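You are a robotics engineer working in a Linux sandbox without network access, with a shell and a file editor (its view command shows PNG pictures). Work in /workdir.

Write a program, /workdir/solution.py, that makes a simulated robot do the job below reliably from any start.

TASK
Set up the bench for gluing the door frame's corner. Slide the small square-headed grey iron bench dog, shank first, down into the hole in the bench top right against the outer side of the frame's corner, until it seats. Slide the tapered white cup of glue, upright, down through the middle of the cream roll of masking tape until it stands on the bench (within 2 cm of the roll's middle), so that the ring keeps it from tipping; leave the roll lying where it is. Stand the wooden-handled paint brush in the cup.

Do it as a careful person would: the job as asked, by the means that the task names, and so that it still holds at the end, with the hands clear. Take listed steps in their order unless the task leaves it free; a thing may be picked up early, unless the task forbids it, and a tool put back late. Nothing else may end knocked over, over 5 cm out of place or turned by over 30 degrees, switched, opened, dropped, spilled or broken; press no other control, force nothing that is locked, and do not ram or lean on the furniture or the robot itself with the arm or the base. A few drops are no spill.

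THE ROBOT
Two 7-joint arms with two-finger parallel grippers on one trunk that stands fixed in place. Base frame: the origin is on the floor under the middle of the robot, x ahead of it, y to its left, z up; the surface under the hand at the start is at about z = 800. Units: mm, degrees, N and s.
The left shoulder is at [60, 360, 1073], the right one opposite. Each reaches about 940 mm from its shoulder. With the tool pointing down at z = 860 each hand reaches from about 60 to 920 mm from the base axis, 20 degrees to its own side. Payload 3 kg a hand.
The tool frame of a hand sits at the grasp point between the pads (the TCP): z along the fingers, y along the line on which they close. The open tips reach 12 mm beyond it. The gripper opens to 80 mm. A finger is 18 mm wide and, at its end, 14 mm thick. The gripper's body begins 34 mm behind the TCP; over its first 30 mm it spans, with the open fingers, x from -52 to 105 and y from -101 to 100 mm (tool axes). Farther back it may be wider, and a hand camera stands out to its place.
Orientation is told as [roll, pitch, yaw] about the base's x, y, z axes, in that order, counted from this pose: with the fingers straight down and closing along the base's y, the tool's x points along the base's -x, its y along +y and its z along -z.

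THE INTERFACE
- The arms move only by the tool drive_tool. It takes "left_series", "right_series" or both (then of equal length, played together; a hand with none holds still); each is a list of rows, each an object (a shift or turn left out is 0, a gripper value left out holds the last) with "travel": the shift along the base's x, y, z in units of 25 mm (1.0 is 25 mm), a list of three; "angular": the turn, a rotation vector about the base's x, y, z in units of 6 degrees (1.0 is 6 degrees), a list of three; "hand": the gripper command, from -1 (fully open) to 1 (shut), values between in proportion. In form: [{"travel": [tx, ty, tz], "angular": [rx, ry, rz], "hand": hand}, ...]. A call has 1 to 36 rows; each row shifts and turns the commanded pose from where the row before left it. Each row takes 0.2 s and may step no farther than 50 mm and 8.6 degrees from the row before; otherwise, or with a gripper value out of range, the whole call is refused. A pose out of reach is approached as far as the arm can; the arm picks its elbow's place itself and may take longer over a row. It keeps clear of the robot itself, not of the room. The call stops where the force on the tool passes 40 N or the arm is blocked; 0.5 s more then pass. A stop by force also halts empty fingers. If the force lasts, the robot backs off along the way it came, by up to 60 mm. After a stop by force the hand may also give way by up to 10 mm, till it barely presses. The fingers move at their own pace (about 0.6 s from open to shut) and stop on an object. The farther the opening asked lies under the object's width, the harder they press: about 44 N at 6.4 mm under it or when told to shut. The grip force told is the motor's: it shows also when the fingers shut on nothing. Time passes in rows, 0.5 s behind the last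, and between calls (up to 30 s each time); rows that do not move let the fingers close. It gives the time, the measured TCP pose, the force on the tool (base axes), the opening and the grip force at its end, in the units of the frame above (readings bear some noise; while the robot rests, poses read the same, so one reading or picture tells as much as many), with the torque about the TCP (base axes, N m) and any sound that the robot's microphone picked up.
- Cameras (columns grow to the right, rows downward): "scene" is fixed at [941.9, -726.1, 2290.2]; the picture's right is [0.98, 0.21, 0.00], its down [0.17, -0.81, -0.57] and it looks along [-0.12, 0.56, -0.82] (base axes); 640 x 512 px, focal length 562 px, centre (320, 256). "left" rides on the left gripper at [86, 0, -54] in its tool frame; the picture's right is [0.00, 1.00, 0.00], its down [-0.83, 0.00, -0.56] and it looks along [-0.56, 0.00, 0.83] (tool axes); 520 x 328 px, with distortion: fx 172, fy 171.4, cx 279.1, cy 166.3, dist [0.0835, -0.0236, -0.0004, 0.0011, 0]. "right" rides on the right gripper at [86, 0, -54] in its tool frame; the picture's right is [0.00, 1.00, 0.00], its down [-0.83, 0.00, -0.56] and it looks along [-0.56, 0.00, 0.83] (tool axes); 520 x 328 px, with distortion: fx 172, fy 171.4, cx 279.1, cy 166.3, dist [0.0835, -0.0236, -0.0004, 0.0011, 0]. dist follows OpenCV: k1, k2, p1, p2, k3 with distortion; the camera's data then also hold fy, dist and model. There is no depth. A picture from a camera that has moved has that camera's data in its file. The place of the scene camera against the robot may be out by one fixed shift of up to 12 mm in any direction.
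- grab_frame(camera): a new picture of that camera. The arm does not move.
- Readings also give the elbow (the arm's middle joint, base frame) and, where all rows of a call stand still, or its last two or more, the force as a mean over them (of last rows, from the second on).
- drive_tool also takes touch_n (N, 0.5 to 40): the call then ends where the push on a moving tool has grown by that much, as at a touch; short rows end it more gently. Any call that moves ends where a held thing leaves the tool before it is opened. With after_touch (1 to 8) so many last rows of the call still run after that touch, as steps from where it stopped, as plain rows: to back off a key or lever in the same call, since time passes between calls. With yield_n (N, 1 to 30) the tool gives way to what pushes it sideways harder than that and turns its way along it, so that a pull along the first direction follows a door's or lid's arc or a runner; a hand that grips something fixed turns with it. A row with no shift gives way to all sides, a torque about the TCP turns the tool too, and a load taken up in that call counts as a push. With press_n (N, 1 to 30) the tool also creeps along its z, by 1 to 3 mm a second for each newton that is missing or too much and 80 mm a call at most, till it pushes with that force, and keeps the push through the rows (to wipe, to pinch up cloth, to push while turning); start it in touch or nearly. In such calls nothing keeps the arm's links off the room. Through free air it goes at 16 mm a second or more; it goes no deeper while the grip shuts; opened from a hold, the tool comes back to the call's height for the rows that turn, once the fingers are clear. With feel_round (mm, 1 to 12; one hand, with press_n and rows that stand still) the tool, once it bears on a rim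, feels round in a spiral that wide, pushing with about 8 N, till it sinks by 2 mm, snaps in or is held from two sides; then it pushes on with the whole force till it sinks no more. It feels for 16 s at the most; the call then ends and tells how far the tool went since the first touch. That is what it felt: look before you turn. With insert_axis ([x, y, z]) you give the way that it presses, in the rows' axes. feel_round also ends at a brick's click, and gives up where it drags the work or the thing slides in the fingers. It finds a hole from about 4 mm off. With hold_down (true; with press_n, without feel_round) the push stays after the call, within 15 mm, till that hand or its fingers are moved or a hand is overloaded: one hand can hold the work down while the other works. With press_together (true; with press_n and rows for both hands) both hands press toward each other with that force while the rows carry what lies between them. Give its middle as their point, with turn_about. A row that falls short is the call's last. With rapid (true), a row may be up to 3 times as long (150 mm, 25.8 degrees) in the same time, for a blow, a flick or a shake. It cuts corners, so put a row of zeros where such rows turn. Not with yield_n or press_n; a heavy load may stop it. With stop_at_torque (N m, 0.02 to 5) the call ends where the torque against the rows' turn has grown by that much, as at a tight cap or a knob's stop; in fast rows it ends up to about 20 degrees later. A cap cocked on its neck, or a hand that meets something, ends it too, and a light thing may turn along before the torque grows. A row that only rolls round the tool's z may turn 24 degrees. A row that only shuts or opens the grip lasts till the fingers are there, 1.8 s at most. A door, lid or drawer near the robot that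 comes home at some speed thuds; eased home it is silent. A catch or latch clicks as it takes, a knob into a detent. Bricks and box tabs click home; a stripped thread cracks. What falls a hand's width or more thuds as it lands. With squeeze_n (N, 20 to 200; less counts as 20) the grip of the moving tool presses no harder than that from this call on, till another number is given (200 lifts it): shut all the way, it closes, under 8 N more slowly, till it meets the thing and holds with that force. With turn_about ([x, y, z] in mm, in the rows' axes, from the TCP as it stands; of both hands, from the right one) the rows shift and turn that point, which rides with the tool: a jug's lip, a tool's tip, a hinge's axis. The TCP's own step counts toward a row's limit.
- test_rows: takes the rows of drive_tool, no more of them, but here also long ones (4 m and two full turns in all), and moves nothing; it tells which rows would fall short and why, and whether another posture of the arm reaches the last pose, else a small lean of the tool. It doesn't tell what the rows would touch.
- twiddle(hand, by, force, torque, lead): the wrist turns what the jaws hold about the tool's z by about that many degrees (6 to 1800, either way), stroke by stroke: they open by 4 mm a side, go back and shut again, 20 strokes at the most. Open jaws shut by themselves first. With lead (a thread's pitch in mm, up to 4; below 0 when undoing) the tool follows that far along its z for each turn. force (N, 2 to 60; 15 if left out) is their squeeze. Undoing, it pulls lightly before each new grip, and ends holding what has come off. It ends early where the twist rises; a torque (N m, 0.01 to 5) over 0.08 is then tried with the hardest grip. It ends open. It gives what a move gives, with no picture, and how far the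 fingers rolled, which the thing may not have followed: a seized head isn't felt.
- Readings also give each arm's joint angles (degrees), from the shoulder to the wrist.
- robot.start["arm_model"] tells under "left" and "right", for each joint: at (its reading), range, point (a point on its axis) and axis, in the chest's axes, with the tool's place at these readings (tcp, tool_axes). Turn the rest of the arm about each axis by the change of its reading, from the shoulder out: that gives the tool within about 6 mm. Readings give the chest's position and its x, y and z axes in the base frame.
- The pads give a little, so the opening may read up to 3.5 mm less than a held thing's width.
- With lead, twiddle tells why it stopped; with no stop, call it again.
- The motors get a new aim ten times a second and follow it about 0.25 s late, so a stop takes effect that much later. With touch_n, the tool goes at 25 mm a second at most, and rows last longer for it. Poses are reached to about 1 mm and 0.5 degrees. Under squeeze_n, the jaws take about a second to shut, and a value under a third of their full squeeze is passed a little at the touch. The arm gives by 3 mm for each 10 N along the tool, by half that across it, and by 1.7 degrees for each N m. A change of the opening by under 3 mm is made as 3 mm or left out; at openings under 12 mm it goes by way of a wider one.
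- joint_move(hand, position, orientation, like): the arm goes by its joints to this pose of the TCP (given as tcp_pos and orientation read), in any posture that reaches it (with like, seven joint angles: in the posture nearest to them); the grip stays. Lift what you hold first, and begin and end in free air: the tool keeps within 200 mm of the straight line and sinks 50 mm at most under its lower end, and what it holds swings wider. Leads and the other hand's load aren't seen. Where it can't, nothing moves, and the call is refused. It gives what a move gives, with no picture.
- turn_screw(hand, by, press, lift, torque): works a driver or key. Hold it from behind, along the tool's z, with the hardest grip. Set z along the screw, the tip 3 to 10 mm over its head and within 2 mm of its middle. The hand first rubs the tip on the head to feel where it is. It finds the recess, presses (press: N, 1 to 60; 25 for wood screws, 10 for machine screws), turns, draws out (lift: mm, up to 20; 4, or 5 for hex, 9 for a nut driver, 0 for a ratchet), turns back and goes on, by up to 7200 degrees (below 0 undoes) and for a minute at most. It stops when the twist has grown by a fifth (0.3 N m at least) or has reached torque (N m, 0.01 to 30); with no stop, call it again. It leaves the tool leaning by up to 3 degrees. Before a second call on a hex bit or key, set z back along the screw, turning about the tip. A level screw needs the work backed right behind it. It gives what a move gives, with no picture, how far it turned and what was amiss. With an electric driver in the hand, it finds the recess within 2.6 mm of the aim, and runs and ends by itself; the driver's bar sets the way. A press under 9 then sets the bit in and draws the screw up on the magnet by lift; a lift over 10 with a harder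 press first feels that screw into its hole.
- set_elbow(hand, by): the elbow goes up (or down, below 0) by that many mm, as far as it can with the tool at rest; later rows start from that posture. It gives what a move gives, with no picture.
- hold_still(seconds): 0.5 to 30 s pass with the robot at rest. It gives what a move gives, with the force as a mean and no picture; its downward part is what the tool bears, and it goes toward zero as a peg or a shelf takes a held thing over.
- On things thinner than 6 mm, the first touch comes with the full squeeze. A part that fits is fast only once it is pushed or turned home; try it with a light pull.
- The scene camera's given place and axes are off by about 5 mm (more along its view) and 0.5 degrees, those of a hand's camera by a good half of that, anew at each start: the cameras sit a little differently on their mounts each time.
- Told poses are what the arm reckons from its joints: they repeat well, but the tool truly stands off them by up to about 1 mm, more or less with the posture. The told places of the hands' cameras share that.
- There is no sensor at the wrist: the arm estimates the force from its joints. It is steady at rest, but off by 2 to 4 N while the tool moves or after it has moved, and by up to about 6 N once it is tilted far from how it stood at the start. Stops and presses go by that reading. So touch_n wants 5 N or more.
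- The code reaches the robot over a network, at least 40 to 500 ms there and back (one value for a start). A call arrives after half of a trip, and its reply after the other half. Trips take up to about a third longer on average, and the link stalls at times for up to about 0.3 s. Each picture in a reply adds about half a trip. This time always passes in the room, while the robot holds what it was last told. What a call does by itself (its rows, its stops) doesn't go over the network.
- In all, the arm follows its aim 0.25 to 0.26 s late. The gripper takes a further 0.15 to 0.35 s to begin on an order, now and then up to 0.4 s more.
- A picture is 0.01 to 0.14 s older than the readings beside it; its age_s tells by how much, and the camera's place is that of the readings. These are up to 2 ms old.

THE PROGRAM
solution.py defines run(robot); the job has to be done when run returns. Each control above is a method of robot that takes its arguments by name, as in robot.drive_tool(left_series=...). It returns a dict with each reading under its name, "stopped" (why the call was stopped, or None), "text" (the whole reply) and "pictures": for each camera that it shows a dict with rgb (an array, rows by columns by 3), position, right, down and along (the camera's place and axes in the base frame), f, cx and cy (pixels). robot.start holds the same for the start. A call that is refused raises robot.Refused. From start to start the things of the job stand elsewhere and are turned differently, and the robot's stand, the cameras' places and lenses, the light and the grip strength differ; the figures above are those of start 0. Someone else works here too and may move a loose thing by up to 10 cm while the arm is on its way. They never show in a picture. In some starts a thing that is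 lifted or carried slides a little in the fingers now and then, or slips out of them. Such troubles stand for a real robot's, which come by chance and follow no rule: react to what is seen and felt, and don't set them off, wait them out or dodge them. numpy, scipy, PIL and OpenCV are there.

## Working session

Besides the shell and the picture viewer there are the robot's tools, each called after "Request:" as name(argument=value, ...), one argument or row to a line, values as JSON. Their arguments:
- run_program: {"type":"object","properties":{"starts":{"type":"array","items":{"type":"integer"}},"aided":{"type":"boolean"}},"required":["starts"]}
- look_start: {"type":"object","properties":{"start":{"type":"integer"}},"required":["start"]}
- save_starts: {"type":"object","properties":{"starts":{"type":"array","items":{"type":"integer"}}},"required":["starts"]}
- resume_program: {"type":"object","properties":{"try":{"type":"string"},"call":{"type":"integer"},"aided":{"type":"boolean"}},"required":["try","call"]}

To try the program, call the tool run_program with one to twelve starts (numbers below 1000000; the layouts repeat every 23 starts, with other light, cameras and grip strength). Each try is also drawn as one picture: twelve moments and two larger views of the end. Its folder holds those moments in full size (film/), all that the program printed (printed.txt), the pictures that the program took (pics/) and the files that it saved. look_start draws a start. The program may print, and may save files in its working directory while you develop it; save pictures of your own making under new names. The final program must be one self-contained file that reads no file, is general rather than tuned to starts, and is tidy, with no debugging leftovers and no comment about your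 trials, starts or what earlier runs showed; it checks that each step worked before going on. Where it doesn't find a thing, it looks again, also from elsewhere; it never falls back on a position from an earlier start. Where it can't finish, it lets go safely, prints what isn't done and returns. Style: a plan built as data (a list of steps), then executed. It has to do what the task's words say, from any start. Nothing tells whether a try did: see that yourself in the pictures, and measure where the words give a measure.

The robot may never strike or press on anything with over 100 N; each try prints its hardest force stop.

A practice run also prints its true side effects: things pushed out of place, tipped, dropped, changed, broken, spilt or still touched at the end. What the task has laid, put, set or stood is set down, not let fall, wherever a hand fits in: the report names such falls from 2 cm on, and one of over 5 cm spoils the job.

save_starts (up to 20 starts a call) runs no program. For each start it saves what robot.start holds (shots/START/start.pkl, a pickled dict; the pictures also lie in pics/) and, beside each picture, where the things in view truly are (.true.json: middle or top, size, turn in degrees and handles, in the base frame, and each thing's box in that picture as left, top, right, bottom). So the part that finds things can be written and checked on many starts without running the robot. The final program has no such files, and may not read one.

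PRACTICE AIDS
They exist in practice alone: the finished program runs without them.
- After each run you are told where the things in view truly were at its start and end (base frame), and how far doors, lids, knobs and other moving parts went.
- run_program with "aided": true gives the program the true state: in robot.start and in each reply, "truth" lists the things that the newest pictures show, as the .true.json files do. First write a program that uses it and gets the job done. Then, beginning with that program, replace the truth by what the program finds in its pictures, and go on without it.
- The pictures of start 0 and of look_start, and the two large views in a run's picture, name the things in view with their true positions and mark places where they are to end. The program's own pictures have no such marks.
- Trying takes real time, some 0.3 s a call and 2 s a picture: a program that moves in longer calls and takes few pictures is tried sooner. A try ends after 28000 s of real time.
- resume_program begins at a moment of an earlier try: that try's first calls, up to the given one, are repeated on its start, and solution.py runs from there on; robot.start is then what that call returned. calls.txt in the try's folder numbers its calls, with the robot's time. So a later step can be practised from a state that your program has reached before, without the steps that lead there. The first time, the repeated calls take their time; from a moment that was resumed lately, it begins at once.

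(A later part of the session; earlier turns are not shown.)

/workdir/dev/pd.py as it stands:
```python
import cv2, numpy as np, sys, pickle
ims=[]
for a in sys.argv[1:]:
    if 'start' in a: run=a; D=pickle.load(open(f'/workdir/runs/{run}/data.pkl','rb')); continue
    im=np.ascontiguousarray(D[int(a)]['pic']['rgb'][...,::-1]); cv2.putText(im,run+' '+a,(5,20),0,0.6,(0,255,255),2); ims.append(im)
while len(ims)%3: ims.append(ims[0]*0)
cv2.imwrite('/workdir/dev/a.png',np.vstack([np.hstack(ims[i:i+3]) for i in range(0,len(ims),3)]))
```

Request:
run_program(
  starts=[182,183,184,185,186,187,188,189,190,191,192,193],
)

```text
start 182: the program ran to its end; ended at 306 s after 197 calls; force stops 0; side effects: none; picture: runs/064_start182/film.png
truly, at the start (base frame, mm): iron bench dog middle [463.0, -179.0, 837.0], turned -3.0 degrees; dog hole top [598.0, -80.0, 760.0], turned -90.0 degrees; glue cup middle [413.0, 278.0, 838.0], turned 66.0 degrees; bench end top [1080.0, 550.0, 800.0], turned -90.0 degrees; paint brush middle [509.0, 450.0, 808.0], turned -120.0 degrees; packing block middle [450.0, 700.0, 820.0], turned -90.0 degrees; packing block middle [300.0, 700.0, 820.0], turned -90.0 degrees
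truly, at the end (base frame, mm): iron bench dog middle [599.0, -81.0, 797.0], turned -1.0 degrees; dog hole top [598.0, -80.0, 760.0], turned -90.0 degrees; glue cup middle [805.0, 203.0, 838.0], turned 95.0 degrees; bench end top [1080.0, 550.0, 800.0], turned -90.0 degrees; paint brush middle [804.0, 235.0, 908.0], turned -88.0 degrees; packing block middle [450.0, 700.0, 820.0], turned -90.0 degrees; packing block middle [300.0, 700.0, 820.0], turned -90.0 degrees; tape measure middle [537.0, -440.0, 833.0], turned -90.0 degrees
Done: the dog is seated, the cup stands in the roll and the brush in the cup.

start 183: the program ran to its end; ended at 394 s after 263 calls; force stops 0; side effects: none; picture: runs/064_start183/film.png
truly, at the start (base frame, mm): iron bench dog middle [567.0, -391.0, 837.0], turned 84.0 degrees; dog hole top [598.0, -180.0, 760.0], turned -90.0 degrees; glue cup middle [723.0, 125.0, 838.0], turned 121.0 degrees; bench end top [1080.0, 450.0, 800.0], turned -90.0 degrees; paint brush middle [281.0, 110.0, 808.0], turned -55.0 degrees; masking tape middle [677.0, 393.0, 812.0], turned -90.0 degrees; tape measure middle [537.0, -540.0, 833.0], turned -90.0 degrees
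truly, at the end (base frame, mm): iron bench dog middle [598.0, -180.0, 797.0], turned 91.0 degrees; dog hole top [598.0, -180.0, 760.0], turned -90.0 degrees; glue cup middle [677.0, 392.0, 838.0], turned 120.0 degrees; bench end top [1080.0, 450.0, 800.0], turned -90.0 degrees; paint brush middle [681.0, 361.0, 908.0], turned 96.0 degrees; packing block middle [450.0, 600.0, 820.0], turned -90.0 degrees; packing block middle [300.0, 600.0, 820.0], turned -90.0 degrees; tape measure middle [537.0, -540.0, 833.0], turned -90.0 degrees
Done: the dog is seated, the cup stands in the roll and the brush in the cup.

start 184: the program ran to its end; ended at 336 s after 186 calls; force stops 0; side effects: none; picture: runs/064_start184/film.png
truly, at the start (base frame, mm): iron bench dog middle [454.0, -259.0, 837.0], turned 21.0 degrees; dog hole top [598.0, -80.0, 760.0], turned -90.0 degrees; glue cup middle [455.0, -90.0, 838.0], turned 171.0 degrees; bench end top [1080.0, 550.0, 800.0], turned -90.0 degrees; paint brush middle [452.0, 206.0, 808.0], turned 173.0 degrees; masking tape middle [777.0, 303.0, 812.0], turned -90.0 degrees; tape measure middle [537.0, -440.0, 833.0], turned -90.0 degrees
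truly, at the end (base frame, mm): iron bench dog middle [598.0, -81.0, 797.0], turned -1.0 degrees; dog hole top [598.0, -80.0, 760.0], turned -90.0 degrees; glue cup middle [778.0, 303.0, 838.0], turned 170.0 degrees; bench end top [1080.0, 550.0, 800.0], turned -90.0 degrees; paint brush middle [752.0, 322.0, 908.0], turned -36.0 degrees; packing block middle [450.0, 700.0, 820.0], turned -90.0 degrees; packing block middle [300.0, 700.0, 820.0], turned -90.0 degrees; tape measure middle [537.0, -440.0, 833.0], turned -90.0 degrees
Done: the dog is seated, the cup stands in the roll and the brush in the cup.

start 185: the program ran to its end; ended at 279 s after 190 calls; force stops 0; side effects: none; picture: runs/064_start185/film.png
truly, at the start (base frame, mm): iron bench dog middle [536.0, -276.0, 837.0], turned -17.0 degrees; dog hole top [598.0, -180.0, 760.0], turned -90.0 degrees; glue cup middle [589.0, 156.0, 838.0], turned 80.0 degrees; bench end top [1080.0, 450.0, 800.0], turned -90.0 degrees; paint brush middle [373.0, -4.0, 808.0], turned 135.0 degrees
truly, at the end (base frame, mm): iron bench dog middle [597.0, -181.0, 797.0], turned 0.0 degrees; dog hole top [598.0, -180.0, 760.0], turned -90.0 degrees; glue cup middle [883.0, 206.0, 838.0], turned 79.0 degrees; bench end top [1080.0, 450.0, 800.0], turned -90.0 degrees; paint brush middle [860.0, 228.0, 908.0], turned -45.0 degrees; packing block middle [450.0, 600.0, 820.0], turned -90.0 degrees; packing block middle [300.0, 600.0, 820.0], turned -90.0 degrees; tape measure middle [537.0, -540.0, 833.0], turned -90.0 degrees
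Done: the dog is seated, the cup stands in the roll and the brush in the cup.

start 186: the program ran to its end; ended at 531 s after 340 calls; force stops 0; side effects: none; picture: runs/064_start186/film.png
truly, at the start (base frame, mm): iron bench dog middle [502.0, -207.0, 837.0], turned -65.0 degrees; dog hole top [598.0, -80.0, 760.0], turned -90.0 degrees; glue cup middle [496.0, 149.0, 838.0], turned -40.0 degrees; bench end top [1080.0, 550.0, 800.0], turned -90.0 degrees; paint brush middle [544.0, 465.0, 808.0], turned 34.0 degrees; masking tape middle [690.0, 305.0, 812.0], turned -90.0 degrees
truly, at the end (base frame, mm): iron bench dog middle [597.0, -80.0, 797.0], turned -89.0 degrees; dog hole top [598.0, -80.0, 760.0], turned -90.0 degrees; glue cup middle [691.0, 306.0, 838.0], turned -41.0 degrees; bench end top [1080.0, 550.0, 800.0], turned -90.0 degrees; paint brush middle [689.0, 338.0, 908.0], turned -87.0 degrees; packing block middle [450.0, 700.0, 820.0], turned -90.0 degrees; packing block middle [300.0, 700.0, 820.0], turned -90.0 degrees; tape measure middle [537.0, -440.0, 833.0], turned -90.0 degrees
seat the bench dog in the hole: the right hand was stopped in row 7 (right hand): the held thing left the tool; the commanded pose is now the measured one
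seat the bench dog in the hole: the right hand was stopped in row 5 (right hand): the held thing left the tool; the commanded pose is now the measured one
seat the bench dog in the hole: the right hand was stopped in row 4 (right hand): the held thing left the tool; the commanded pose is now the measured one
seat the bench dog in the hole: the bench dog has moved
seat the bench dog in the hole: the left hand was stopped in row 15 (left hand): the held thing left the tool; the commanded pose is now the measured one
Done: the dog is seated, the cup stands in the roll and the brush in the cup.

start 187: the program ran to its end; ended at 441 s after 254 calls; force stops 0; side effects: none; picture: runs/064_start187/film.png
truly, at the start (base frame, mm): iron bench dog middle [462.0, -401.0, 837.0], turned 8.0 degrees; dog hole top [598.0, -80.0, 760.0], turned -90.0 degrees; glue cup middle [403.0, 257.0, 838.0], turned -177.0 degrees; bench end top [1080.0, 550.0, 800.0], turned -90.0 degrees; paint brush middle [272.0, 397.0, 808.0], turned 107.0 degrees; tape measure middle [537.0, -440.0, 833.0], turned -90.0 degrees
truly, at the end (base frame, mm): iron bench dog middle [597.0, -80.0, 797.0], turned 1.0 degrees; dog hole top [598.0, -80.0, 760.0], turned -90.0 degrees; glue cup middle [775.0, 391.0, 838.0], turned -176.0 degrees; bench end top [1080.0, 550.0, 800.0], turned -90.0 degrees; paint brush middle [767.0, 422.0, 908.0], turned -76.0 degrees; packing block middle [450.0, 700.0, 820.0], turned -90.0 degrees; packing block middle [300.0, 700.0, 820.0], turned -90.0 degrees; tape measure middle [537.0, -440.0, 833.0], turned -90.0 degrees
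stand the brush in the cup: the hand met something on its way down to the brush
Done: the dog is seated, the cup stands in the roll and the brush in the cup.

start 188: the program ran to its end; ended at 504 s after 277 calls; force stops 0; side effects: none; picture: runs/064_start188/film.png
truly, at the start (base frame, mm): iron bench dog middle [581.0, -384.0, 837.0], turned 48.0 degrees; dog hole top [598.0, -130.0, 760.0], turned -90.0 degrees; glue cup middle [503.0, -155.0, 838.0], turned -84.0 degrees; bench end top [1080.0, 500.0, 800.0], turned -90.0 degrees; paint brush middle [311.0, 230.0, 808.0], turned -151.0 degrees; tape measure middle [537.0, -490.0, 833.0], turned -90.0 degrees; masking tape middle [661.0, 336.0, 812.0], turned -90.0 degrees
truly, at the end (base frame, mm): iron bench dog middle [598.0, -131.0, 797.0], turned -180.0 degrees; dog hole top [598.0, -130.0, 760.0], turned -90.0 degrees; glue cup middle [663.0, 335.0, 838.0], turned -83.0 degrees; bench end top [1080.0, 500.0, 800.0], turned -90.0 degrees; paint brush middle [635.0, 319.0, 908.0], turned 29.0 degrees; packing block middle [450.0, 650.0, 820.0], turned -90.0 degrees; packing block middle [300.0, 650.0, 820.0], turned -90.0 degrees; tape measure middle [537.0, -490.0, 833.0], turned -90.0 degrees
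seat the bench dog in the hole: the right hand was stopped in row 11 (right hand): the held thing left the tool; the commanded pose is now the measured one
seat the bench dog in the hole: the right hand was stopped in row 5 (right hand): the held thing left the tool; the commanded pose is now the measured one
Done: the dog is seated, the cup stands in the roll and the brush in the cup.

start 189: the program ran to its end; ended at 327 s after 188 calls; force stops 0; side effects: none; picture: runs/064_start189/film.png
truly, at the start (base frame, mm): iron bench dog middle [462.0, -296.0, 837.0], turned -126.0 degrees; dog hole top [598.0, -130.0, 760.0], turned -90.0 degrees; glue cup middle [450.0, -89.0, 838.0], turned -15.0 degrees; bench end top [1080.0, 500.0, 800.0], turned -90.0 degrees; paint brush middle [462.0, 348.0, 808.0], turned 137.0 degrees; masking tape middle [662.0, 223.0, 812.0], turned -90.0 degrees; tape measure middle [537.0, -490.0, 833.0], turned -90.0 degrees
truly, at the end (base frame, mm): iron bench dog middle [598.0, -131.0, 797.0], turned -90.0 degrees; dog hole top [598.0, -130.0, 760.0], turned -90.0 degrees; glue cup middle [663.0, 222.0, 838.0], turned -15.0 degrees; bench end top [1080.0, 500.0, 800.0], turned -90.0 degrees; paint brush middle [654.0, 253.0, 908.0], turned -72.0 degrees; packing block middle [450.0, 650.0, 820.0], turned -90.0 degrees; packing block middle [300.0, 650.0, 820.0], turned -90.0 degrees; tape measure middle [537.0, -490.0, 833.0], turned -90.0 degrees
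Done: the dog is seated, the cup stands in the roll and the brush in the cup.

start 190: the program ran to its end; ended at 396 s after 226 calls; force stops 0; side effects: none; picture: runs/064_start190/film.png
truly, at the start (base frame, mm): iron bench dog middle [616.0, -268.0, 837.0], turned -56.0 degrees; dog hole top [648.0, -30.0, 760.0], turned -90.0 degrees; glue cup middle [332.0, 148.0, 838.0], turned 161.0 degrees; bench end top [1130.0, 600.0, 800.0], turned -90.0 degrees; paint brush middle [544.0, 430.0, 808.0], turned 109.0 degrees; tape measure middle [587.0, -390.0, 833.0], turned -90.0 degrees
truly, at the end (base frame, mm): glue cup middle [958.0, 261.0, 838.0], turned -81.0 degrees; bench end top [1130.0, 600.0, 800.0], turned -90.0 degrees; paint brush middle [937.0, 284.0, 908.0], turned -48.0 degrees; packing block middle [350.0, 750.0, 820.0], turned -90.0 degrees; packing block middle [500.0, 750.0, 820.0], turned -90.0 degrees; tape measure middle [587.0, -390.0, 833.0], turned -90.0 degrees
stand the brush in the cup: the brush is not between the fingers
Done: the dog is seated, the cup stands in the roll and the brush in the cup.

start 191: the program ran to its end; ended at 304 s after 184 calls; force stops 0; side effects: none; picture: runs/064_start191/film.png
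truly, at the start (base frame, mm): iron bench dog middle [595.0, -357.0, 837.0], turned 180.0 degrees; dog hole top [648.0, -230.0, 760.0], turned -90.0 degrees; glue cup middle [724.0, -19.0, 838.0], turned -21.0 degrees; bench end top [1130.0, 400.0, 800.0], turned -90.0 degrees; paint brush middle [584.0, 92.0, 808.0], turned 118.0 degrees; masking tape middle [756.0, 193.0, 812.0], turned -90.0 degrees; brush water pot middle [940.0, 370.0, 847.0], turned -90.0 degrees; tape measure middle [587.0, -590.0, 833.0], turned -90.0 degrees; packing block middle [500.0, 550.0, 820.0], turned -90.0 degrees
truly, at the end (base frame, mm): iron bench dog middle [647.0, -230.0, 797.0], turned -180.0 degrees; dog hole top [648.0, -230.0, 760.0], turned -90.0 degrees; glue cup middle [759.0, 193.0, 838.0], turned -19.0 degrees; bench end top [1130.0, 400.0, 800.0], turned -90.0 degrees; paint brush middle [744.0, 221.0, 908.0], turned -63.0 degrees; packing block middle [350.0, 550.0, 820.0], turned -90.0 degrees; packing block middle [500.0, 550.0, 820.0], turned -90.0 degrees; tape measure middle [587.0, -590.0, 833.0], turned -90.0 degrees
Done: the dog is seated, the cup stands in the roll and the brush in the cup.

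start 192: the program ran to its end; ended at 310 s after 207 calls; force stops 0; side effects: none; picture: runs/064_start192/film.png
truly, at the start (base frame, mm): iron bench dog middle [523.0, -331.0, 837.0], turned -92.0 degrees; dog hole top [598.0, -130.0, 760.0], turned -90.0 degrees; glue cup middle [503.0, -119.0, 838.0], turned 127.0 degrees; bench end top [1080.0, 500.0, 800.0], turned -90.0 degrees; paint brush middle [478.0, 99.0, 808.0], turned 131.0 degrees; tape measure middle [537.0, -490.0, 833.0], turned -90.0 degrees
truly, at the end (base frame, mm): iron bench dog middle [598.0, -129.0, 797.0], turned -89.0 degrees; dog hole top [598.0, -130.0, 760.0], turned -90.0 degrees; glue cup middle [831.0, 325.0, 838.0], turned 125.0 degrees; bench end top [1080.0, 500.0, 800.0], turned -90.0 degrees; paint brush middle [814.0, 352.0, 908.0], turned -57.0 degrees; packing block middle [450.0, 650.0, 820.0], turned -90.0 degrees; packing block middle [300.0, 650.0, 820.0], turned -90.0 degrees; tape measure middle [537.0, -490.0, 833.0], turned -90.0 degrees
stand the brush in the cup: the brush has moved
Done: the dog is seated, the cup stands in the roll and the brush in the cup.

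start 193: the program ran to its end; ended at 270 s after 186 calls; force stops 0; side effects: none; picture: runs/064_start193/film.png
truly, at the start (base frame, mm): iron bench dog middle [546.0, -104.0, 837.0], turned -49.0 degrees; dog hole top [648.0, -30.0, 760.0], turned -90.0 degrees; glue cup middle [717.0, 348.0, 838.0], turned 46.0 degrees; bench end top [1130.0, 600.0, 800.0], turned -90.0 degrees; paint brush middle [583.0, 146.0, 808.0], turned -77.0 degrees
truly, at the end (base frame, mm): iron bench dog middle [647.0, -30.0, 797.0], turned -90.0 degrees; glue cup middle [843.0, 450.0, 838.0], turned 45.0 degrees; bench end top [1130.0, 600.0, 800.0], turned -90.0 degrees; paint brush middle [835.0, 419.0, 908.0], turned 75.0 degrees; packing block middle [350.0, 750.0, 820.0], turned -90.0 degrees; packing block middle [500.0, 750.0, 820.0], turned -90.0 degrees; tape measure middle [587.0, -390.0, 833.0], turned -90.0 degrees
Done: the dog is seated, the cup stands in the roll and the brush in the cup.
```

```bash
cd /workdir; sed -n 1,22p runs/063_start22/log.txt | cut -c1-220; python3 dev/pd.py 063_start22 19 20 21 22 23 24 25 26 27
```

```text
[26] cal right CORNER [ 597.2 -181.7] yaw -0 sup 0.95 err [-0.8 -1.7] [-2.7 -1.4 -4.9  0.1  0.   0.2]
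[47] cal left CORNER [ 598.1 -180.3] yaw -0 sup 0.98 err [ 0.1 -0.3] [ 3.   2.9  2.3 -0.2  0.1  0.1]
[77] survey CORNER[ 954. -589.]0.95; tape measure[ 535. -541.]1.00/2; ROLL[677. 392.]1.00/1; CUP[723. 122.]0.91/3; POT[890. 419.]0.85/1; BRUSH[976. 570.]0.55/834; DOG[ 566. -394.]1.00/3
[109] confirm ROLL [677.2 392.5] yaw 0 sup 1.00 err [ 0.2 -0.5] #13
[119] confirm CUP [723.2 124.7] yaw -0 sup 0.99 err [ 0.2 -0.3] #15
[119] plan left grip 0 yaw -0 swing 0 tip 0 to [677.2 392.5 800. ] q [ 9. 39.  7. 95.  5. 44. 11.] 0.3s
[129] picked w 4.3 f 34 sup 1.00 held err [ 0.5 -0.3 -0.7] tilt 1 #17
[133] carried held err [ 0.6 -0.5 -0.7] tilt 1 [  0.  24.  -9. 110.  16.  48. -18.]
[134] regarded held err [ 0.4 -0.1  0.4] tilt 1 #18
[141] lowered dz 0.6 [-0.2  1.4  0.6] held err [0.2 0.3 0. ] tilt 0
[149] cup_stands True #20
[156] confirm None #22
[170] confirm None #26
[212] confirm BRUSH [280.8 109.6] yaw -55 sup 0.90 err [-0.2 -0.4] #34
[212] plan None 1.6s
[212] plan right grip 0 yaw -55 swing 0 tip 0 to [440.  133.3 800. ] q [ 42.  31.  30. 120. -38.  48. -26.] 0.7s
[236] picked w 23.0 f 34 sup 0.98 held err [-0.7 -0.2  0.3] tilt 2 #36
[242] DROP brush row 15 [469.0, 108.0, 808.0] tilt 0 yaw -53.0
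stand the brush in the cup: dropped
[245] brush_stands False #36
[259] cup_stands True #38
[269] confirm BRUSH [468.8 107.5] yaw -53 sup 0.90 err [-0.2 -0.5] #40
```

View /workdir/dev/a.png

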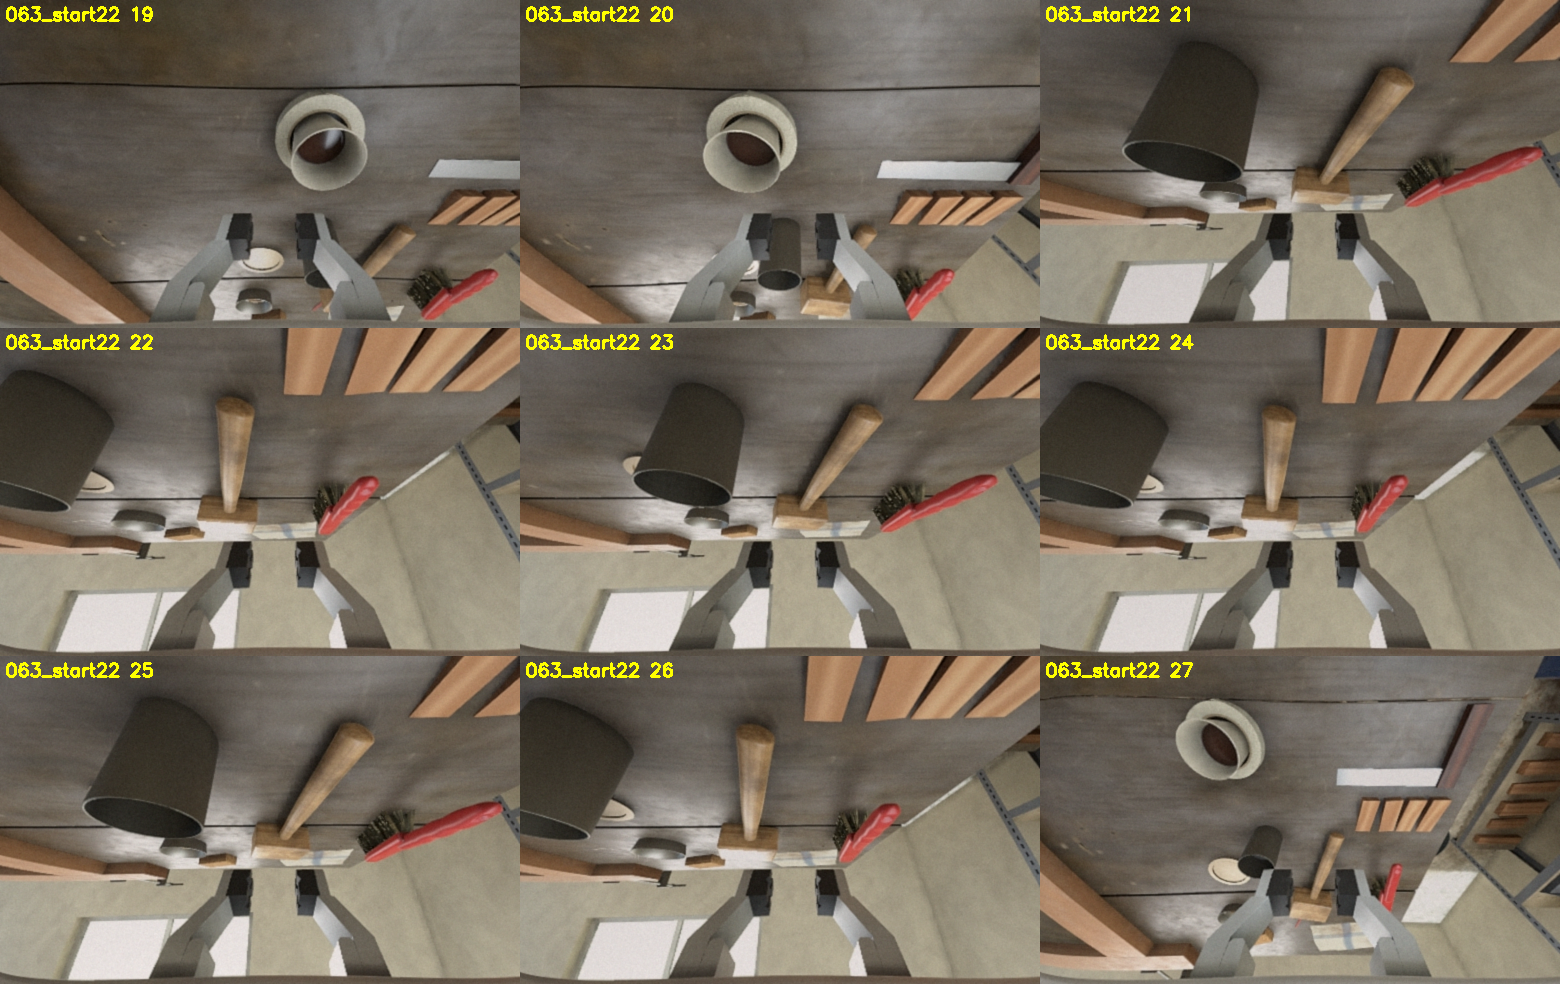

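```bash
cd /workdir && diff solution.py dev/final_064.py && echo same && wc -l solution.py && ls runs | tail -15 && ls runs/064_start190 runs/064_start190/pics | tail -40
```

```text
same
1548 solution.py
063_start6
063_start7
063_start9
064_start182
064_start183
064_start184
064_start185
064_start186
064_start187
064_start188
064_start189
064_start190
064_start191
064_start192
064_start193
176_left.json
176_left.png
183_left.json
183_left.png
189_left.json
189_left.png
195_left.json
195_left.png
198_left.json
198_left.png
204_left.json
204_left.png
207_left.json
207_left.png
210_left.json
210_left.png
214_left.json
214_left.png
220_left.json
220_left.png
226_left.json
226_left.png
230_left.json
230_left.png
239_left.json
239_left.png
241_left.json
241_left.png
243_left.json
243_left.png
251_left.json
251_left.png
254_left.json
254_left.png
256_left.json
256_left.png
258_left.json
258_left.png
260_left.json
260_left.png
```

```bash
cd /workdir && sed -n 1,520p solution.py
```

```text
"""Set up the bench for gluing: seat the bench dog, stand the cup in the tape roll, stand the brush in the cup.

Lengths are in mm and angles in degrees, in the robot's base frame unless said otherwise.
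"""
from collections import Counter
from contextlib import suppress
from dataclasses import dataclass, replace
from itertools import product
from typing import Callable

import cv2
import numpy as np
from scipy.optimize import least_squares
from scipy.spatial.transform import Rotation

BENCH = 800.0
WORK_AREA = ((170.0, 1050.0), (-750.0, 750.0))
X, Y, Z = np.eye(3)


class Setback(Exception):
    """A step did not work out; it may be tried afresh."""


class OutOfReach(Setback):
    """No posture of the arm reaches a pose."""


class DeadEnd(Setback):
    """A thing is seen from nowhere or out of both hands' reach, so further tries are of little use."""


# ---------------------------------------------------------------- geometry

def turn(vector):
    """The rotation matrix of a rotation vector."""
    return Rotation.from_rotvec(vector, degrees=True).as_matrix()


def turn_between(first, second):
    """The rotation vector that takes one orientation to another."""
    return Rotation.from_matrix(second @ first.T).as_rotvec(degrees=True)


def norm(vector):
    return np.linalg.norm(vector, axis=-1)


def wrap(angle):
    return (angle + 180) % 360 - 180


def bearing(vector):
    return np.degrees(np.arctan2(vector[1], vector[0]))


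def heading(angle):
    angle = np.radians(angle)
    return np.stack([np.cos(angle), np.sin(angle), 0 * angle], -1)


@dataclass
class Pose:
    p: np.ndarray
    R: np.ndarray

    def __matmul__(self, other):
        return Pose(self.p + self.R @ other.p, self.R @ other.R)

    def __call__(self, points):
        return np.asarray(points, float) @ self.R.T + self.p

    def inverse(self):
        return Pose(-self.R.T @ self.p, self.R.T)

    def shifted(self, by):
        return Pose(self.p + by, self.R)

    def at_height(self, z):
        return self.shifted((z - self.p[2]) * Z)

    def toward(self, other, share):
        return Pose(self.p + share * (other.p - self.p), turn(share * turn_between(self.R, other.R)) @ self.R)


def on_bench(x, y, yaw=0.0):
    return Pose(np.array([x, y, BENCH]), turn(yaw * Z))


TOOL_DOWN = np.diag([-1.0, 1.0, -1.0])


def pointing(yaw, lean=0.0):
    """A tool orientation: fingers down, the camera facing along yaw; a positive lean raises the camera."""
    return turn(yaw * Z) @ turn(lean * Y) @ TOOL_DOWN


# ---------------------------------------------------------------- pictures

class View:
    """A picture of a hand's camera, with the fingers masked out."""

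    def __init__(self, picture, mount_error, tool, opening):
        axes = np.array([picture["right"], picture["down"], picture["along"]]).T
        self.told = Pose(np.array(picture["position"], float), Rotation.from_matrix(axes).as_matrix())
        self.mount_error, self.tool = mount_error, tool
        self.focal = np.array([picture["f"], picture["fy"]])
        self.centre = np.array([picture["cx"], picture["cy"]]) - 0.5
        self.distortion = picture["dist"]
        self.colour = cv2.GaussianBlur(picture["rgb"].astype(np.float32), (0, 0), 0.7)
        self.clear = np.zeros(self.colour.shape[:2], np.float32)
        self.clear[3:-3, 3:-3] = 1
        for part in gripper_hulls(opening):
            cv2.fillConvexPoly(self.clear, cv2.convexHull(self.pixels(tool(part)).astype(np.int32)), 0)

    @property
    def camera(self):
        return self.told @ Pose(self.mount_error[:3], turn(self.mount_error[3:]))

    def pixels(self, points):
        x, y, z = np.moveaxis(self.camera.inverse()(points), -1, 0)
        z = np.maximum(z, np.hypot(x, y) / 2 + 1e-6)
        x, y = x / z, y / z
        k1, k2, p1, p2, k3 = self.distortion
        r2 = x * x + y * y
        gain = 1 + r2 * (k1 + r2 * (k2 + r2 * k3))
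        return np.stack([x * gain + 2 * p1 * x * y + p2 * (r2 + 2 * x * x),
                         y * gain + 2 * p2 * x * y + p1 * (r2 + 2 * y * y)], -1) * self.focal + self.centre

    def colours(self, points):
        return sample(self.colour, self.pixels(points)[None])[0] + 5

    def from_above(self, z, step):
        """The picture laid onto a level plane: the plane's points, their colours and which are in the clear."""
        span = 1.6 * (self.camera.p[2] - BENCH)
        xs, ys = (np.arange(max(low, at - span), min(high, at + span), step)
                  for at, (low, high) in zip(self.camera.p, WORK_AREA))
        points = np.stack(np.meshgrid(xs, ys, [z], indexing="ij"), -1)[:, :, 0]
        pixels = self.pixels(points)
        return points, sample(self.colour, pixels), sample(self.clear, pixels) > 0.99


def sample(image, pixels):
    return cv2.remap(image, pixels.astype(np.float32), None, cv2.INTER_LINEAR)


def warmth(colours):
    return np.log(colours[..., 0] / colours[..., 2])


def lightness(colours):
    return np.log(colours.mean(-1))


def gripper_hulls(opening):
    """Convex bodies, in tool axes, that cover what the camera sees of the gripper."""
    def slab(x, near, far, z):
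        return [(a, b, z) for a in (-x, x) for b in (near, far)]
    inner = opening / 2 - 2
    finger = [slab(12, inner, inner + 17, 14) + slab(12, inner, inner + 19, -8),
              slab(12, inner + 4, inner + 19, -8) + slab(17, inner + 6, inner + 44, -36)]
    return [np.array(part) * (1, side, 1) for part in finger for side in (-1, 1)] + \
           [np.array(slab(26, y, y + 30, -30) + slab(26, y, y + 30, -56)) for y in range(-105, 100, 30)]


# ---------------------------------------------------------------- finding things by their outlines

@dataclass
class Outline:
    """Points along edges of a thing, in its own frame, and the edge's direction at each."""
    points: np.ndarray
    along: np.ndarray

    def __add__(self, other):
        return Outline(np.r_[self.points, other.points], np.r_[self.along, other.along])

    def rounded(self, radius, eye):
        """Where the edge appears from the eye if it is rounded off. The outline has to run counterclockwise."""
        sight = eye - self.points
        aside = np.cross(self.along, sight) * np.sign(sight[:, 2:])
        return Outline(self.points + radius * (aside / norm(aside)[:, None] - np.cross(self.along, Z)), self.along)


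def polyline(corners, heights, spacing=2.5):
    corners = np.c_[corners, np.broadcast_to(heights, len(corners))]
    points, along = [], []
    for start, end in zip(corners, corners[1:]):
        count = max(round(norm(end - start) / spacing), 1)
        shares = (np.arange(count) + 0.5) / count
        for share in shares[1:-1] if count > 5 else shares:
            points.append(start + share * (end - start))
            along.append((end - start) / norm(end - start))
    return Outline(np.array(points), np.array(along))


def rectangle(x0, x1, width, height):
    return polyline([(x0, -width / 2), (x1, -width / 2), (x1, width / 2), (x0, width / 2), (x0, -width / 2)], height)


def square(side, height):
    return rectangle(-side / 2, side / 2, side, height)


def box_edges(side, low, high):
    posts = [polyline([corner, corner], (low, high)) for corner in product((-side / 2, side / 2), repeat=2)]
    return sum(posts, square(side, low) + square(side, high))


def circle(radius, height, start=0, end=360):
    angles = np.arange(start, end, 7.5)
    return Outline(radius * heading(angles) + height * Z, heading(angles + 90))


@dataclass
class Block:
    """The room that a thing takes up, in its own frame: a rectangle grown by a radius, up to a height."""
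    low: tuple
    high: tuple
    radius: float
    top: float

    def sideways(self, points):
        """How far the points are from it, seen from above; below 0 inside."""
        outside = np.maximum(self.low - points[..., :2], points[..., :2] - self.high)
        return norm(np.maximum(outside, 0)) + np.minimum(outside.max(-1), 0) - self.radius

    def points(self):
        xs = np.linspace(self.low[0], self.high[0], 2 + int(self.high[0] - self.low[0]) // 40)
        core = np.array([(x, y, z) for x in xs for y in (self.low[1], self.high[1]) for z in (0, self.top)])
        return np.unique((core[:, None] + self.radius * heading(np.arange(0, 360, 30))).reshape(-1, 3), axis=0)


@dataclass(eq=False)
class Shape:
    """A thing as it rests on the bench. It is searched by its level outlines and measured by its silhouette."""
    name: str
    block: Block
    outlines: tuple = ()
    yaws: range = range(1)
    has_its_colours: Callable = None
    silhouette: Callable = None
    step: float = 2.0
    tolerance: float = 1.0

    def seen_from(self, eye):
        return [self.silhouette(eye)] if self.silhouette else self.outlines


@dataclass
class Sighting:
    shape: Shape
    pose: Pose
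    support: float = 1.0

    @property
    def yaw(self):
        return bearing(self.pose.R @ X)

    @property
    def middle(self):
        block = self.shape.block
        return self.pose(np.r_[np.add(block.low, block.high), block.top] / 2)

    def apart(self, other):
        return norm(self.middle[:2] - other.middle[:2])


def edge_field(colours, clear):
    """Per point the direction of the edge there, by its double angle; near length 1 where the edge is distinct."""
    tone = cv2.GaussianBlur(np.log(colours + 15), (0, 0), 0.6)
    dx, dy = np.gradient(tone, axis=(0, 1))
    field = np.stack([(dx * dx - dy * dy).mean(-1), (2 * dx * dy).mean(-1)], -1)
    field = cv2.GaussianBlur(field, (0, 0), 0.6)
    return field / (norm(field) + 0.03 ** 2)[..., None] * cv2.erode(clear.astype(np.float32), None)[..., None]


def candidates(view, shape, count):
    """The poses on the bench at which the shape's outlines best match the picture's edges."""
    radius = int(max(norm(outline.points[:, :2]).max() for outline in shape.outlines) / shape.step) + 2
    fields = []
    for outline in shape.outlines:
        points, colours, clear = view.from_above(BENCH + outline.points[0, 2], shape.step)
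        fields.append(np.pad(edge_field(colours, clear), ((radius, radius), (radius, radius), (0, 0))))
    rows, columns = clear.shape
    best, best_yaw = np.zeros((2, rows, columns), np.float32)
    for yaw in shape.yaws:
        score = np.zeros((rows, columns), np.float32)
        for outline, field in zip(shape.outlines, fields):
            cells = np.rint(outline.points @ turn(yaw * Z).T / shape.step).astype(int) + radius
            double = 2 * np.radians(bearing(outline.along.T) + yaw + 90)
            kernel = np.zeros((2 * radius + 1, 2 * radius + 1, 2), np.float32)
            np.add.at(kernel, (cells[:, 0], cells[:, 1]), np.c_[np.cos(double), np.sin(double)])
            score += cv2.matchTemplate(field, kernel, cv2.TM_CCORR) / len(cells) / len(fields)
        best_yaw[score > best] = yaw
        best = np.maximum(best, score)
    peaks = np.argwhere((best == cv2.dilate(best, np.ones((9, 9)))) & (best > 0.2))
    peaks = sorted(peaks, key=lambda at: -best[tuple(at)])[:60]
    poses = (on_bench(*points[i, j, :2], best_yaw[i, j]) for i, j in peaks)
    return [pose for pose in poses if shape.has_its_colours(view, pose)][:count]


class Edges:
    """The edges that a view shows across the points of an outline, within some pixels' reach.

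    seen tells which points are in the clear, good which of them have a distinct edge that runs the right way.
    """

    def __init__(self, view, outline, pose, reach):
        pixels = view.pixels(pose(outline.points))
        along = view.pixels(pose(outline.points + outline.along)) - pixels
        along /= norm(along)[:, None] + 1e-9
        across = along[:, ::-1] * (1, -1)
        offsets = np.arange(-reach - 1, reach + 1.1, 0.5)
        line = pixels[:, None] + offsets[:, None] * across[:, None]
        left, middle, right = (sample(view.colour, line + side * along[:, None]) for side in (-1, 0, 1))
        profile = (left + middle + right) / 3
        slope = norm(profile[:, 2:] - profile[:, :-2])
        crest = (slope[:, 1:-1] >= slope[:, :-2]) & (slope[:, 1:-1] > slope[:, 2:])
        peak = 1 + np.argmax(crest * np.sqrt(slope[:, 1:-1]) * np.exp(-(offsets[2:-2] / reach) ** 2), 1)
        every = np.arange(len(peak))
        before, at, after = (slope[every, peak + k] for k in (-1, 0, 1))
        offset = offsets[peak + 1] + 0.25 * np.clip((before - after) / (before - 2 * at + after - 1e-6), -1, 1)
        distinct = (at > 2.0 + 0.025 * norm(profile[every, peak + 1])) & (at > norm(right - left)[every, peak + 1])
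        self.seen = sample(view.clear, line).min(1) > 0.99
        self.good = good = self.seen & distinct & crest[every, peak - 1]
        self.view, self.points, self.across = view, outline.points[good], across[good]
        self.found = pixels[good] + offset[good, None] * self.across

    def misses(self, pose):
        return np.sum((self.view.pixels(pose(self.points)) - self.found) * self.across, 1)

    def hits(self, pose, tolerance):
        slack = np.maximum(0.8, tolerance * self.view.focal[0] / norm(pose(self.points) - self.view.camera.p))
        return np.sum(np.abs(self.misses(pose)) < slack)

    def chances(self):
        return max(self.seen.sum(), 0.6 * len(self.seen))


def fit(views, shape, place, spread, reaches=(5, 3, 2)):
    """Adjust some values until the outlines lie on the edges in all views.

    place(values) gives the thing's pose; spread tells how far each value is likely to be from 0.
    Returns the values and the share of the outlines that an edge supports.
    """
    def residuals(values):
        pose = place(values)
        miss = np.concatenate([edges.misses(pose) for row in table for edges in row])
        return np.r_[miss / np.hypot(1, miss / (reach / 4)) ** 0.8, values / spread]

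    values = np.zeros(len(spread))
    for reach in reaches:
        pose = place(values)
        table = [[Edges(view, outline, pose, reach) for outline in shape.seen_from(pose.inverse()(view.camera.p))]
                 for view in views]
        values = least_squares(residuals, values, x_scale=spread, method="lm", ftol=1e-4).x
    pose = place(values)
    return values, np.mean([sum(edges.hits(pose, shape.tolerance) for edges in column)
                            / sum(edges.chances() for edges in column) for column in zip(*table)])


def slid(pose, values):
    """The pose, moved in the bench's plane by (x, y, yaw)."""
    return Pose(pose.p + (values[0], values[1], 0), turn(values[2] * Z) @ pose.R)


def refine(views, shape, guess, reaches=(5, 3, 2)):
    spread = np.array([10, 10, 10 if len(shape.yaws) > 1 else 0.01])
    values, support = fit(views, shape, lambda values: slid(guess, values), spread, reaches)
    return Sighting(shape, slid(guess, values), support)


def sightings(view, shapes, least=0.5):
    """All that the picture shows of these shapes, the best supported first."""
    found = [refine([view], shape, guess) for shape in shapes for guess in candidates(view, shape, 3)]
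    return sorted((one for one in found if one.support >= least), key=lambda one: -one.support)


def best_tilted(views, shape, poses):
    """The best supported sighting near any of the poses, with its tilt and height measured too."""
    def rough_support(pose):
        edges = Edges(views[0], shape.silhouette(pose.inverse()(views[0].camera.p)), pose, 3)
        return edges.hits(pose, 2.0) / edges.chances()

    def measured(guess):
        def place(values):
            return Pose(guess.p + values[:3], guess.R @ turn(values[3:]))

        values, support = fit(views, shape, place, np.array([5, 5, 2, 4, 4, 8]))
        return Sighting(shape, place(values), support)

    return max(map(measured, sorted(poses, key=rough_support)[-25:]), key=lambda one: one.support)


def blue_thing(view):
    """The bluest thing that stands below the camera, as something to keep clear of; None if there is none."""
    points, colours, clear = view.from_above(BENCH + 50, 2.0)
    blueness = np.median(warmth(colours[clear] + 10)) - warmth(colours + 10)
    blue = clear & (blueness > 0.27) & (colours[..., 2] > 45) & (norm(points[..., :2] - view.camera.p[:2]) < 330)
    count, labels = cv2.connectedComponents(cv2.dilate(blue.astype(np.uint8), np.ones((15, 15))))
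    blobs = [blue & (labels == label) for label in range(1, count)]
    blobs = [blob for blob in blobs if np.sum(blueness[blob] > 0.5) > 40]
    if not blobs:
        return None
    middle, size, yaw = cv2.minAreaRect(points[max(blobs, key=np.sum)][:, :2].astype(np.float32))
    half = np.array(size) / 2
    return Sighting(Shape("tape measure", Block(-half, half, 0, 70)), on_bench(*middle, yaw))


# ---------------------------------------------------------------- the things on the bench

def patch(x, y, z, length, width):
    """Some points on a level surface of a thing."""
    return np.array([(x + a * length / 2, y + b * width / 2, z) for a in (-1, 0, 1) for b in (-1, 0, 1)])


def colour_at(view, points):
    return np.median(view.colours(points), 0)


def lighter(view, points, than):
    return lightness(colour_at(view, points)) - lightness(colour_at(view, than))


def against_bench(view, points):
    """How much lighter the points are than most of the picture."""
    return lightness(colour_at(view, points)) - np.log(np.median(view.colour[:200:4, ::4]) + 5)


def is_frame(view, pose):
    brink, side = (pose(patch(FRAME_NEAR + x, 0, FRAME_TOP, 3, 140)) for x in (7, -6))
    return lighter(view, brink, side) > 0.15 and lighter(view, brink, pose(patch(60, 0, FRAME_TOP, 20, 140))) > -0.2


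def is_iron(face, surround):
    def test(view, pose):
        colours = view.colours(pose(face))
        light = lightness(colours)
        return (light.std() < 0.09 and warmth(colours.mean(0)) < 0.42 and 55 < colours.mean() < 200
                and light.mean() > np.percentile(lightness(view.colours(pose(surround.points))), 20) + 0.15)
    return test


def is_white_cup(view, pose):
    """White below the rim, and as white farther down wherever the outer wall hides the glue."""
    wall, glue, eye = pose(circle(36, 62).points), circle(20, 32).points, pose.inverse()(view.camera.p)
    hidden = glue[norm((glue + (eye - glue) * (75 - 32) / (eye[2] - 32))[:, :2]) > 42]
    return (warmth(colour_at(view, wall)) < 0.36 and against_bench(view, wall) > 0.12
            and (len(hidden) < 12 or lighter(view, pose(hidden), wall) > -0.3))


def is_dark_pot(view, pose):
    return against_bench(view, pose(circle(25, 60).points)) < -0.3


def is_cream_roll(view, pose):
    return lighter(view, pose(circle(49, 25).points), pose(circle(72, 25).points)) > 0.25


def is_wooden_handle(view, pose):
    handle = pose(np.r_[patch(-35, 0, 14, 40, 12), patch(35, 0, 14, 24, 16)])
    return (min(lighter(view, handle, pose(patch(-10, y, 11, 70, 6))) for y in (-27, 27)) > 0.05
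            and lighter(view, handle, pose(patch(120, 0, 12, 24, 24))) > 0.4)


def round_block(radius, top):
    return Block((0, 0), (0, 0), radius, top)


# The frame's corner has its origin in the dog hole, with x toward the frame.
FRAME_NEAR, FRAME_FAR, FRAME_END, FRAME_TOP = 16.0, 152.0, 88.0, 44.0
CORNER = Shape("frame", Block((FRAME_NEAR, -900), (700, FRAME_END), 0, FRAME_TOP),
               (polyline([(FRAME_NEAR, -200), (FRAME_NEAR, FRAME_END)], FRAME_TOP, 5),
                polyline([(FRAME_NEAR, FRAME_END), (FRAME_FAR, FRAME_END)], FRAME_TOP, 5), square(21.5, 0)),
               range(-8, 9, 2), is_frame)

SHANK, DOG_TOP = 40.0, 74.7
DOG_EDGES = box_edges(27.7, SHANK, DOG_TOP) + box_edges(19.2, 0, SHANK)
UPTURNED_TOPS = square(19.2, DOG_TOP), square(27.7, DOG_TOP - SHANK)


def dog_silhouette(eye):
    """Those of the dog's edges that it does not hide itself."""
    sight = eye - DOG_EDGES.points
    rays = DOG_EDGES.points + np.arange(2, 70, 3)[:, None, None] * sight / norm(sight)[:, None]
    half = np.where(rays[..., 2] > SHANK, 13.7, 9.45) * (np.abs(rays[..., 2] - DOG_TOP / 2) < 37.2)
    shown = (np.abs(rays[..., :2]).max(-1) >= half).all(0)
    return Outline(DOG_EDGES.points[shown], DOG_EDGES.along[shown])


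def upturned_silhouette(eye):
    """From high up the level edges stand out; from the side it takes all of them."""
    if eye[2] > 170:
        return UPTURNED_TOPS[0] + UPTURNED_TOPS[1]
    upright = dog_silhouette(DOG_TOP * Z - eye)
    return Outline(DOG_TOP * Z - upright.points, upright.along)


def against_frame(yaw, tilt):
    """The dog's pose, in the axes of the frame's corner, when it has toppled against the frame's side."""
    R = turn(yaw * Z) @ turn(tilt * Y)
    x, _, z = R @ DOG_EDGES.points.T
    return Pose(np.array([FRAME_NEAR - x[z - z.min() < FRAME_TOP + 1].max(), 0, -z.min()]), R)


def cocked(yaw, direction, tilt):
    """The dog's pose, in the same axes, when it has tipped in a direction with an edge of its foot in the hole."""
    return Pose(Z - 7 * heading(direction), turn(tilt * heading(direction + 90)) @ turn(yaw * Z))


AGAINST_FRAME = [against_frame(yaw, tilt) for yaw in range(-36, 37, 12) for tilt in range(15, 70, 6)]
COCKED = [cocked(yaw, direction, tilt).shifted((x, y, 0)) for yaw in range(-36, 37, 18)
          for direction in range(-120, 121, 30) for tilt in range(8, 33, 6) for x, y in product((-2, 2), repeat=2)]

DOG = Shape("bench dog", Block((-14, -14), (14, 14), 0, 75), (square(27.7, DOG_TOP),),
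            range(-45, 45, 6), is_iron(patch(0, 0, 75, 16, 16), square(38, 75)), step=1.5)
LYING_DOG = Shape("bench dog", Block((-17.5, -14), (57.5, 14), 0, 28),
                  (rectangle(-17.5, 17.2, 27.7, 27.5), rectangle(17.5, 57.5, 19.2, 23.3)),
                  range(0, 360, 8), is_iron(patch(0, 0, 28, 20, 16), rectangle(-24, 64, 40, 28)))
UPTURNED_DOG = replace(DOG, outlines=UPTURNED_TOPS, silhouette=upturned_silhouette,
```

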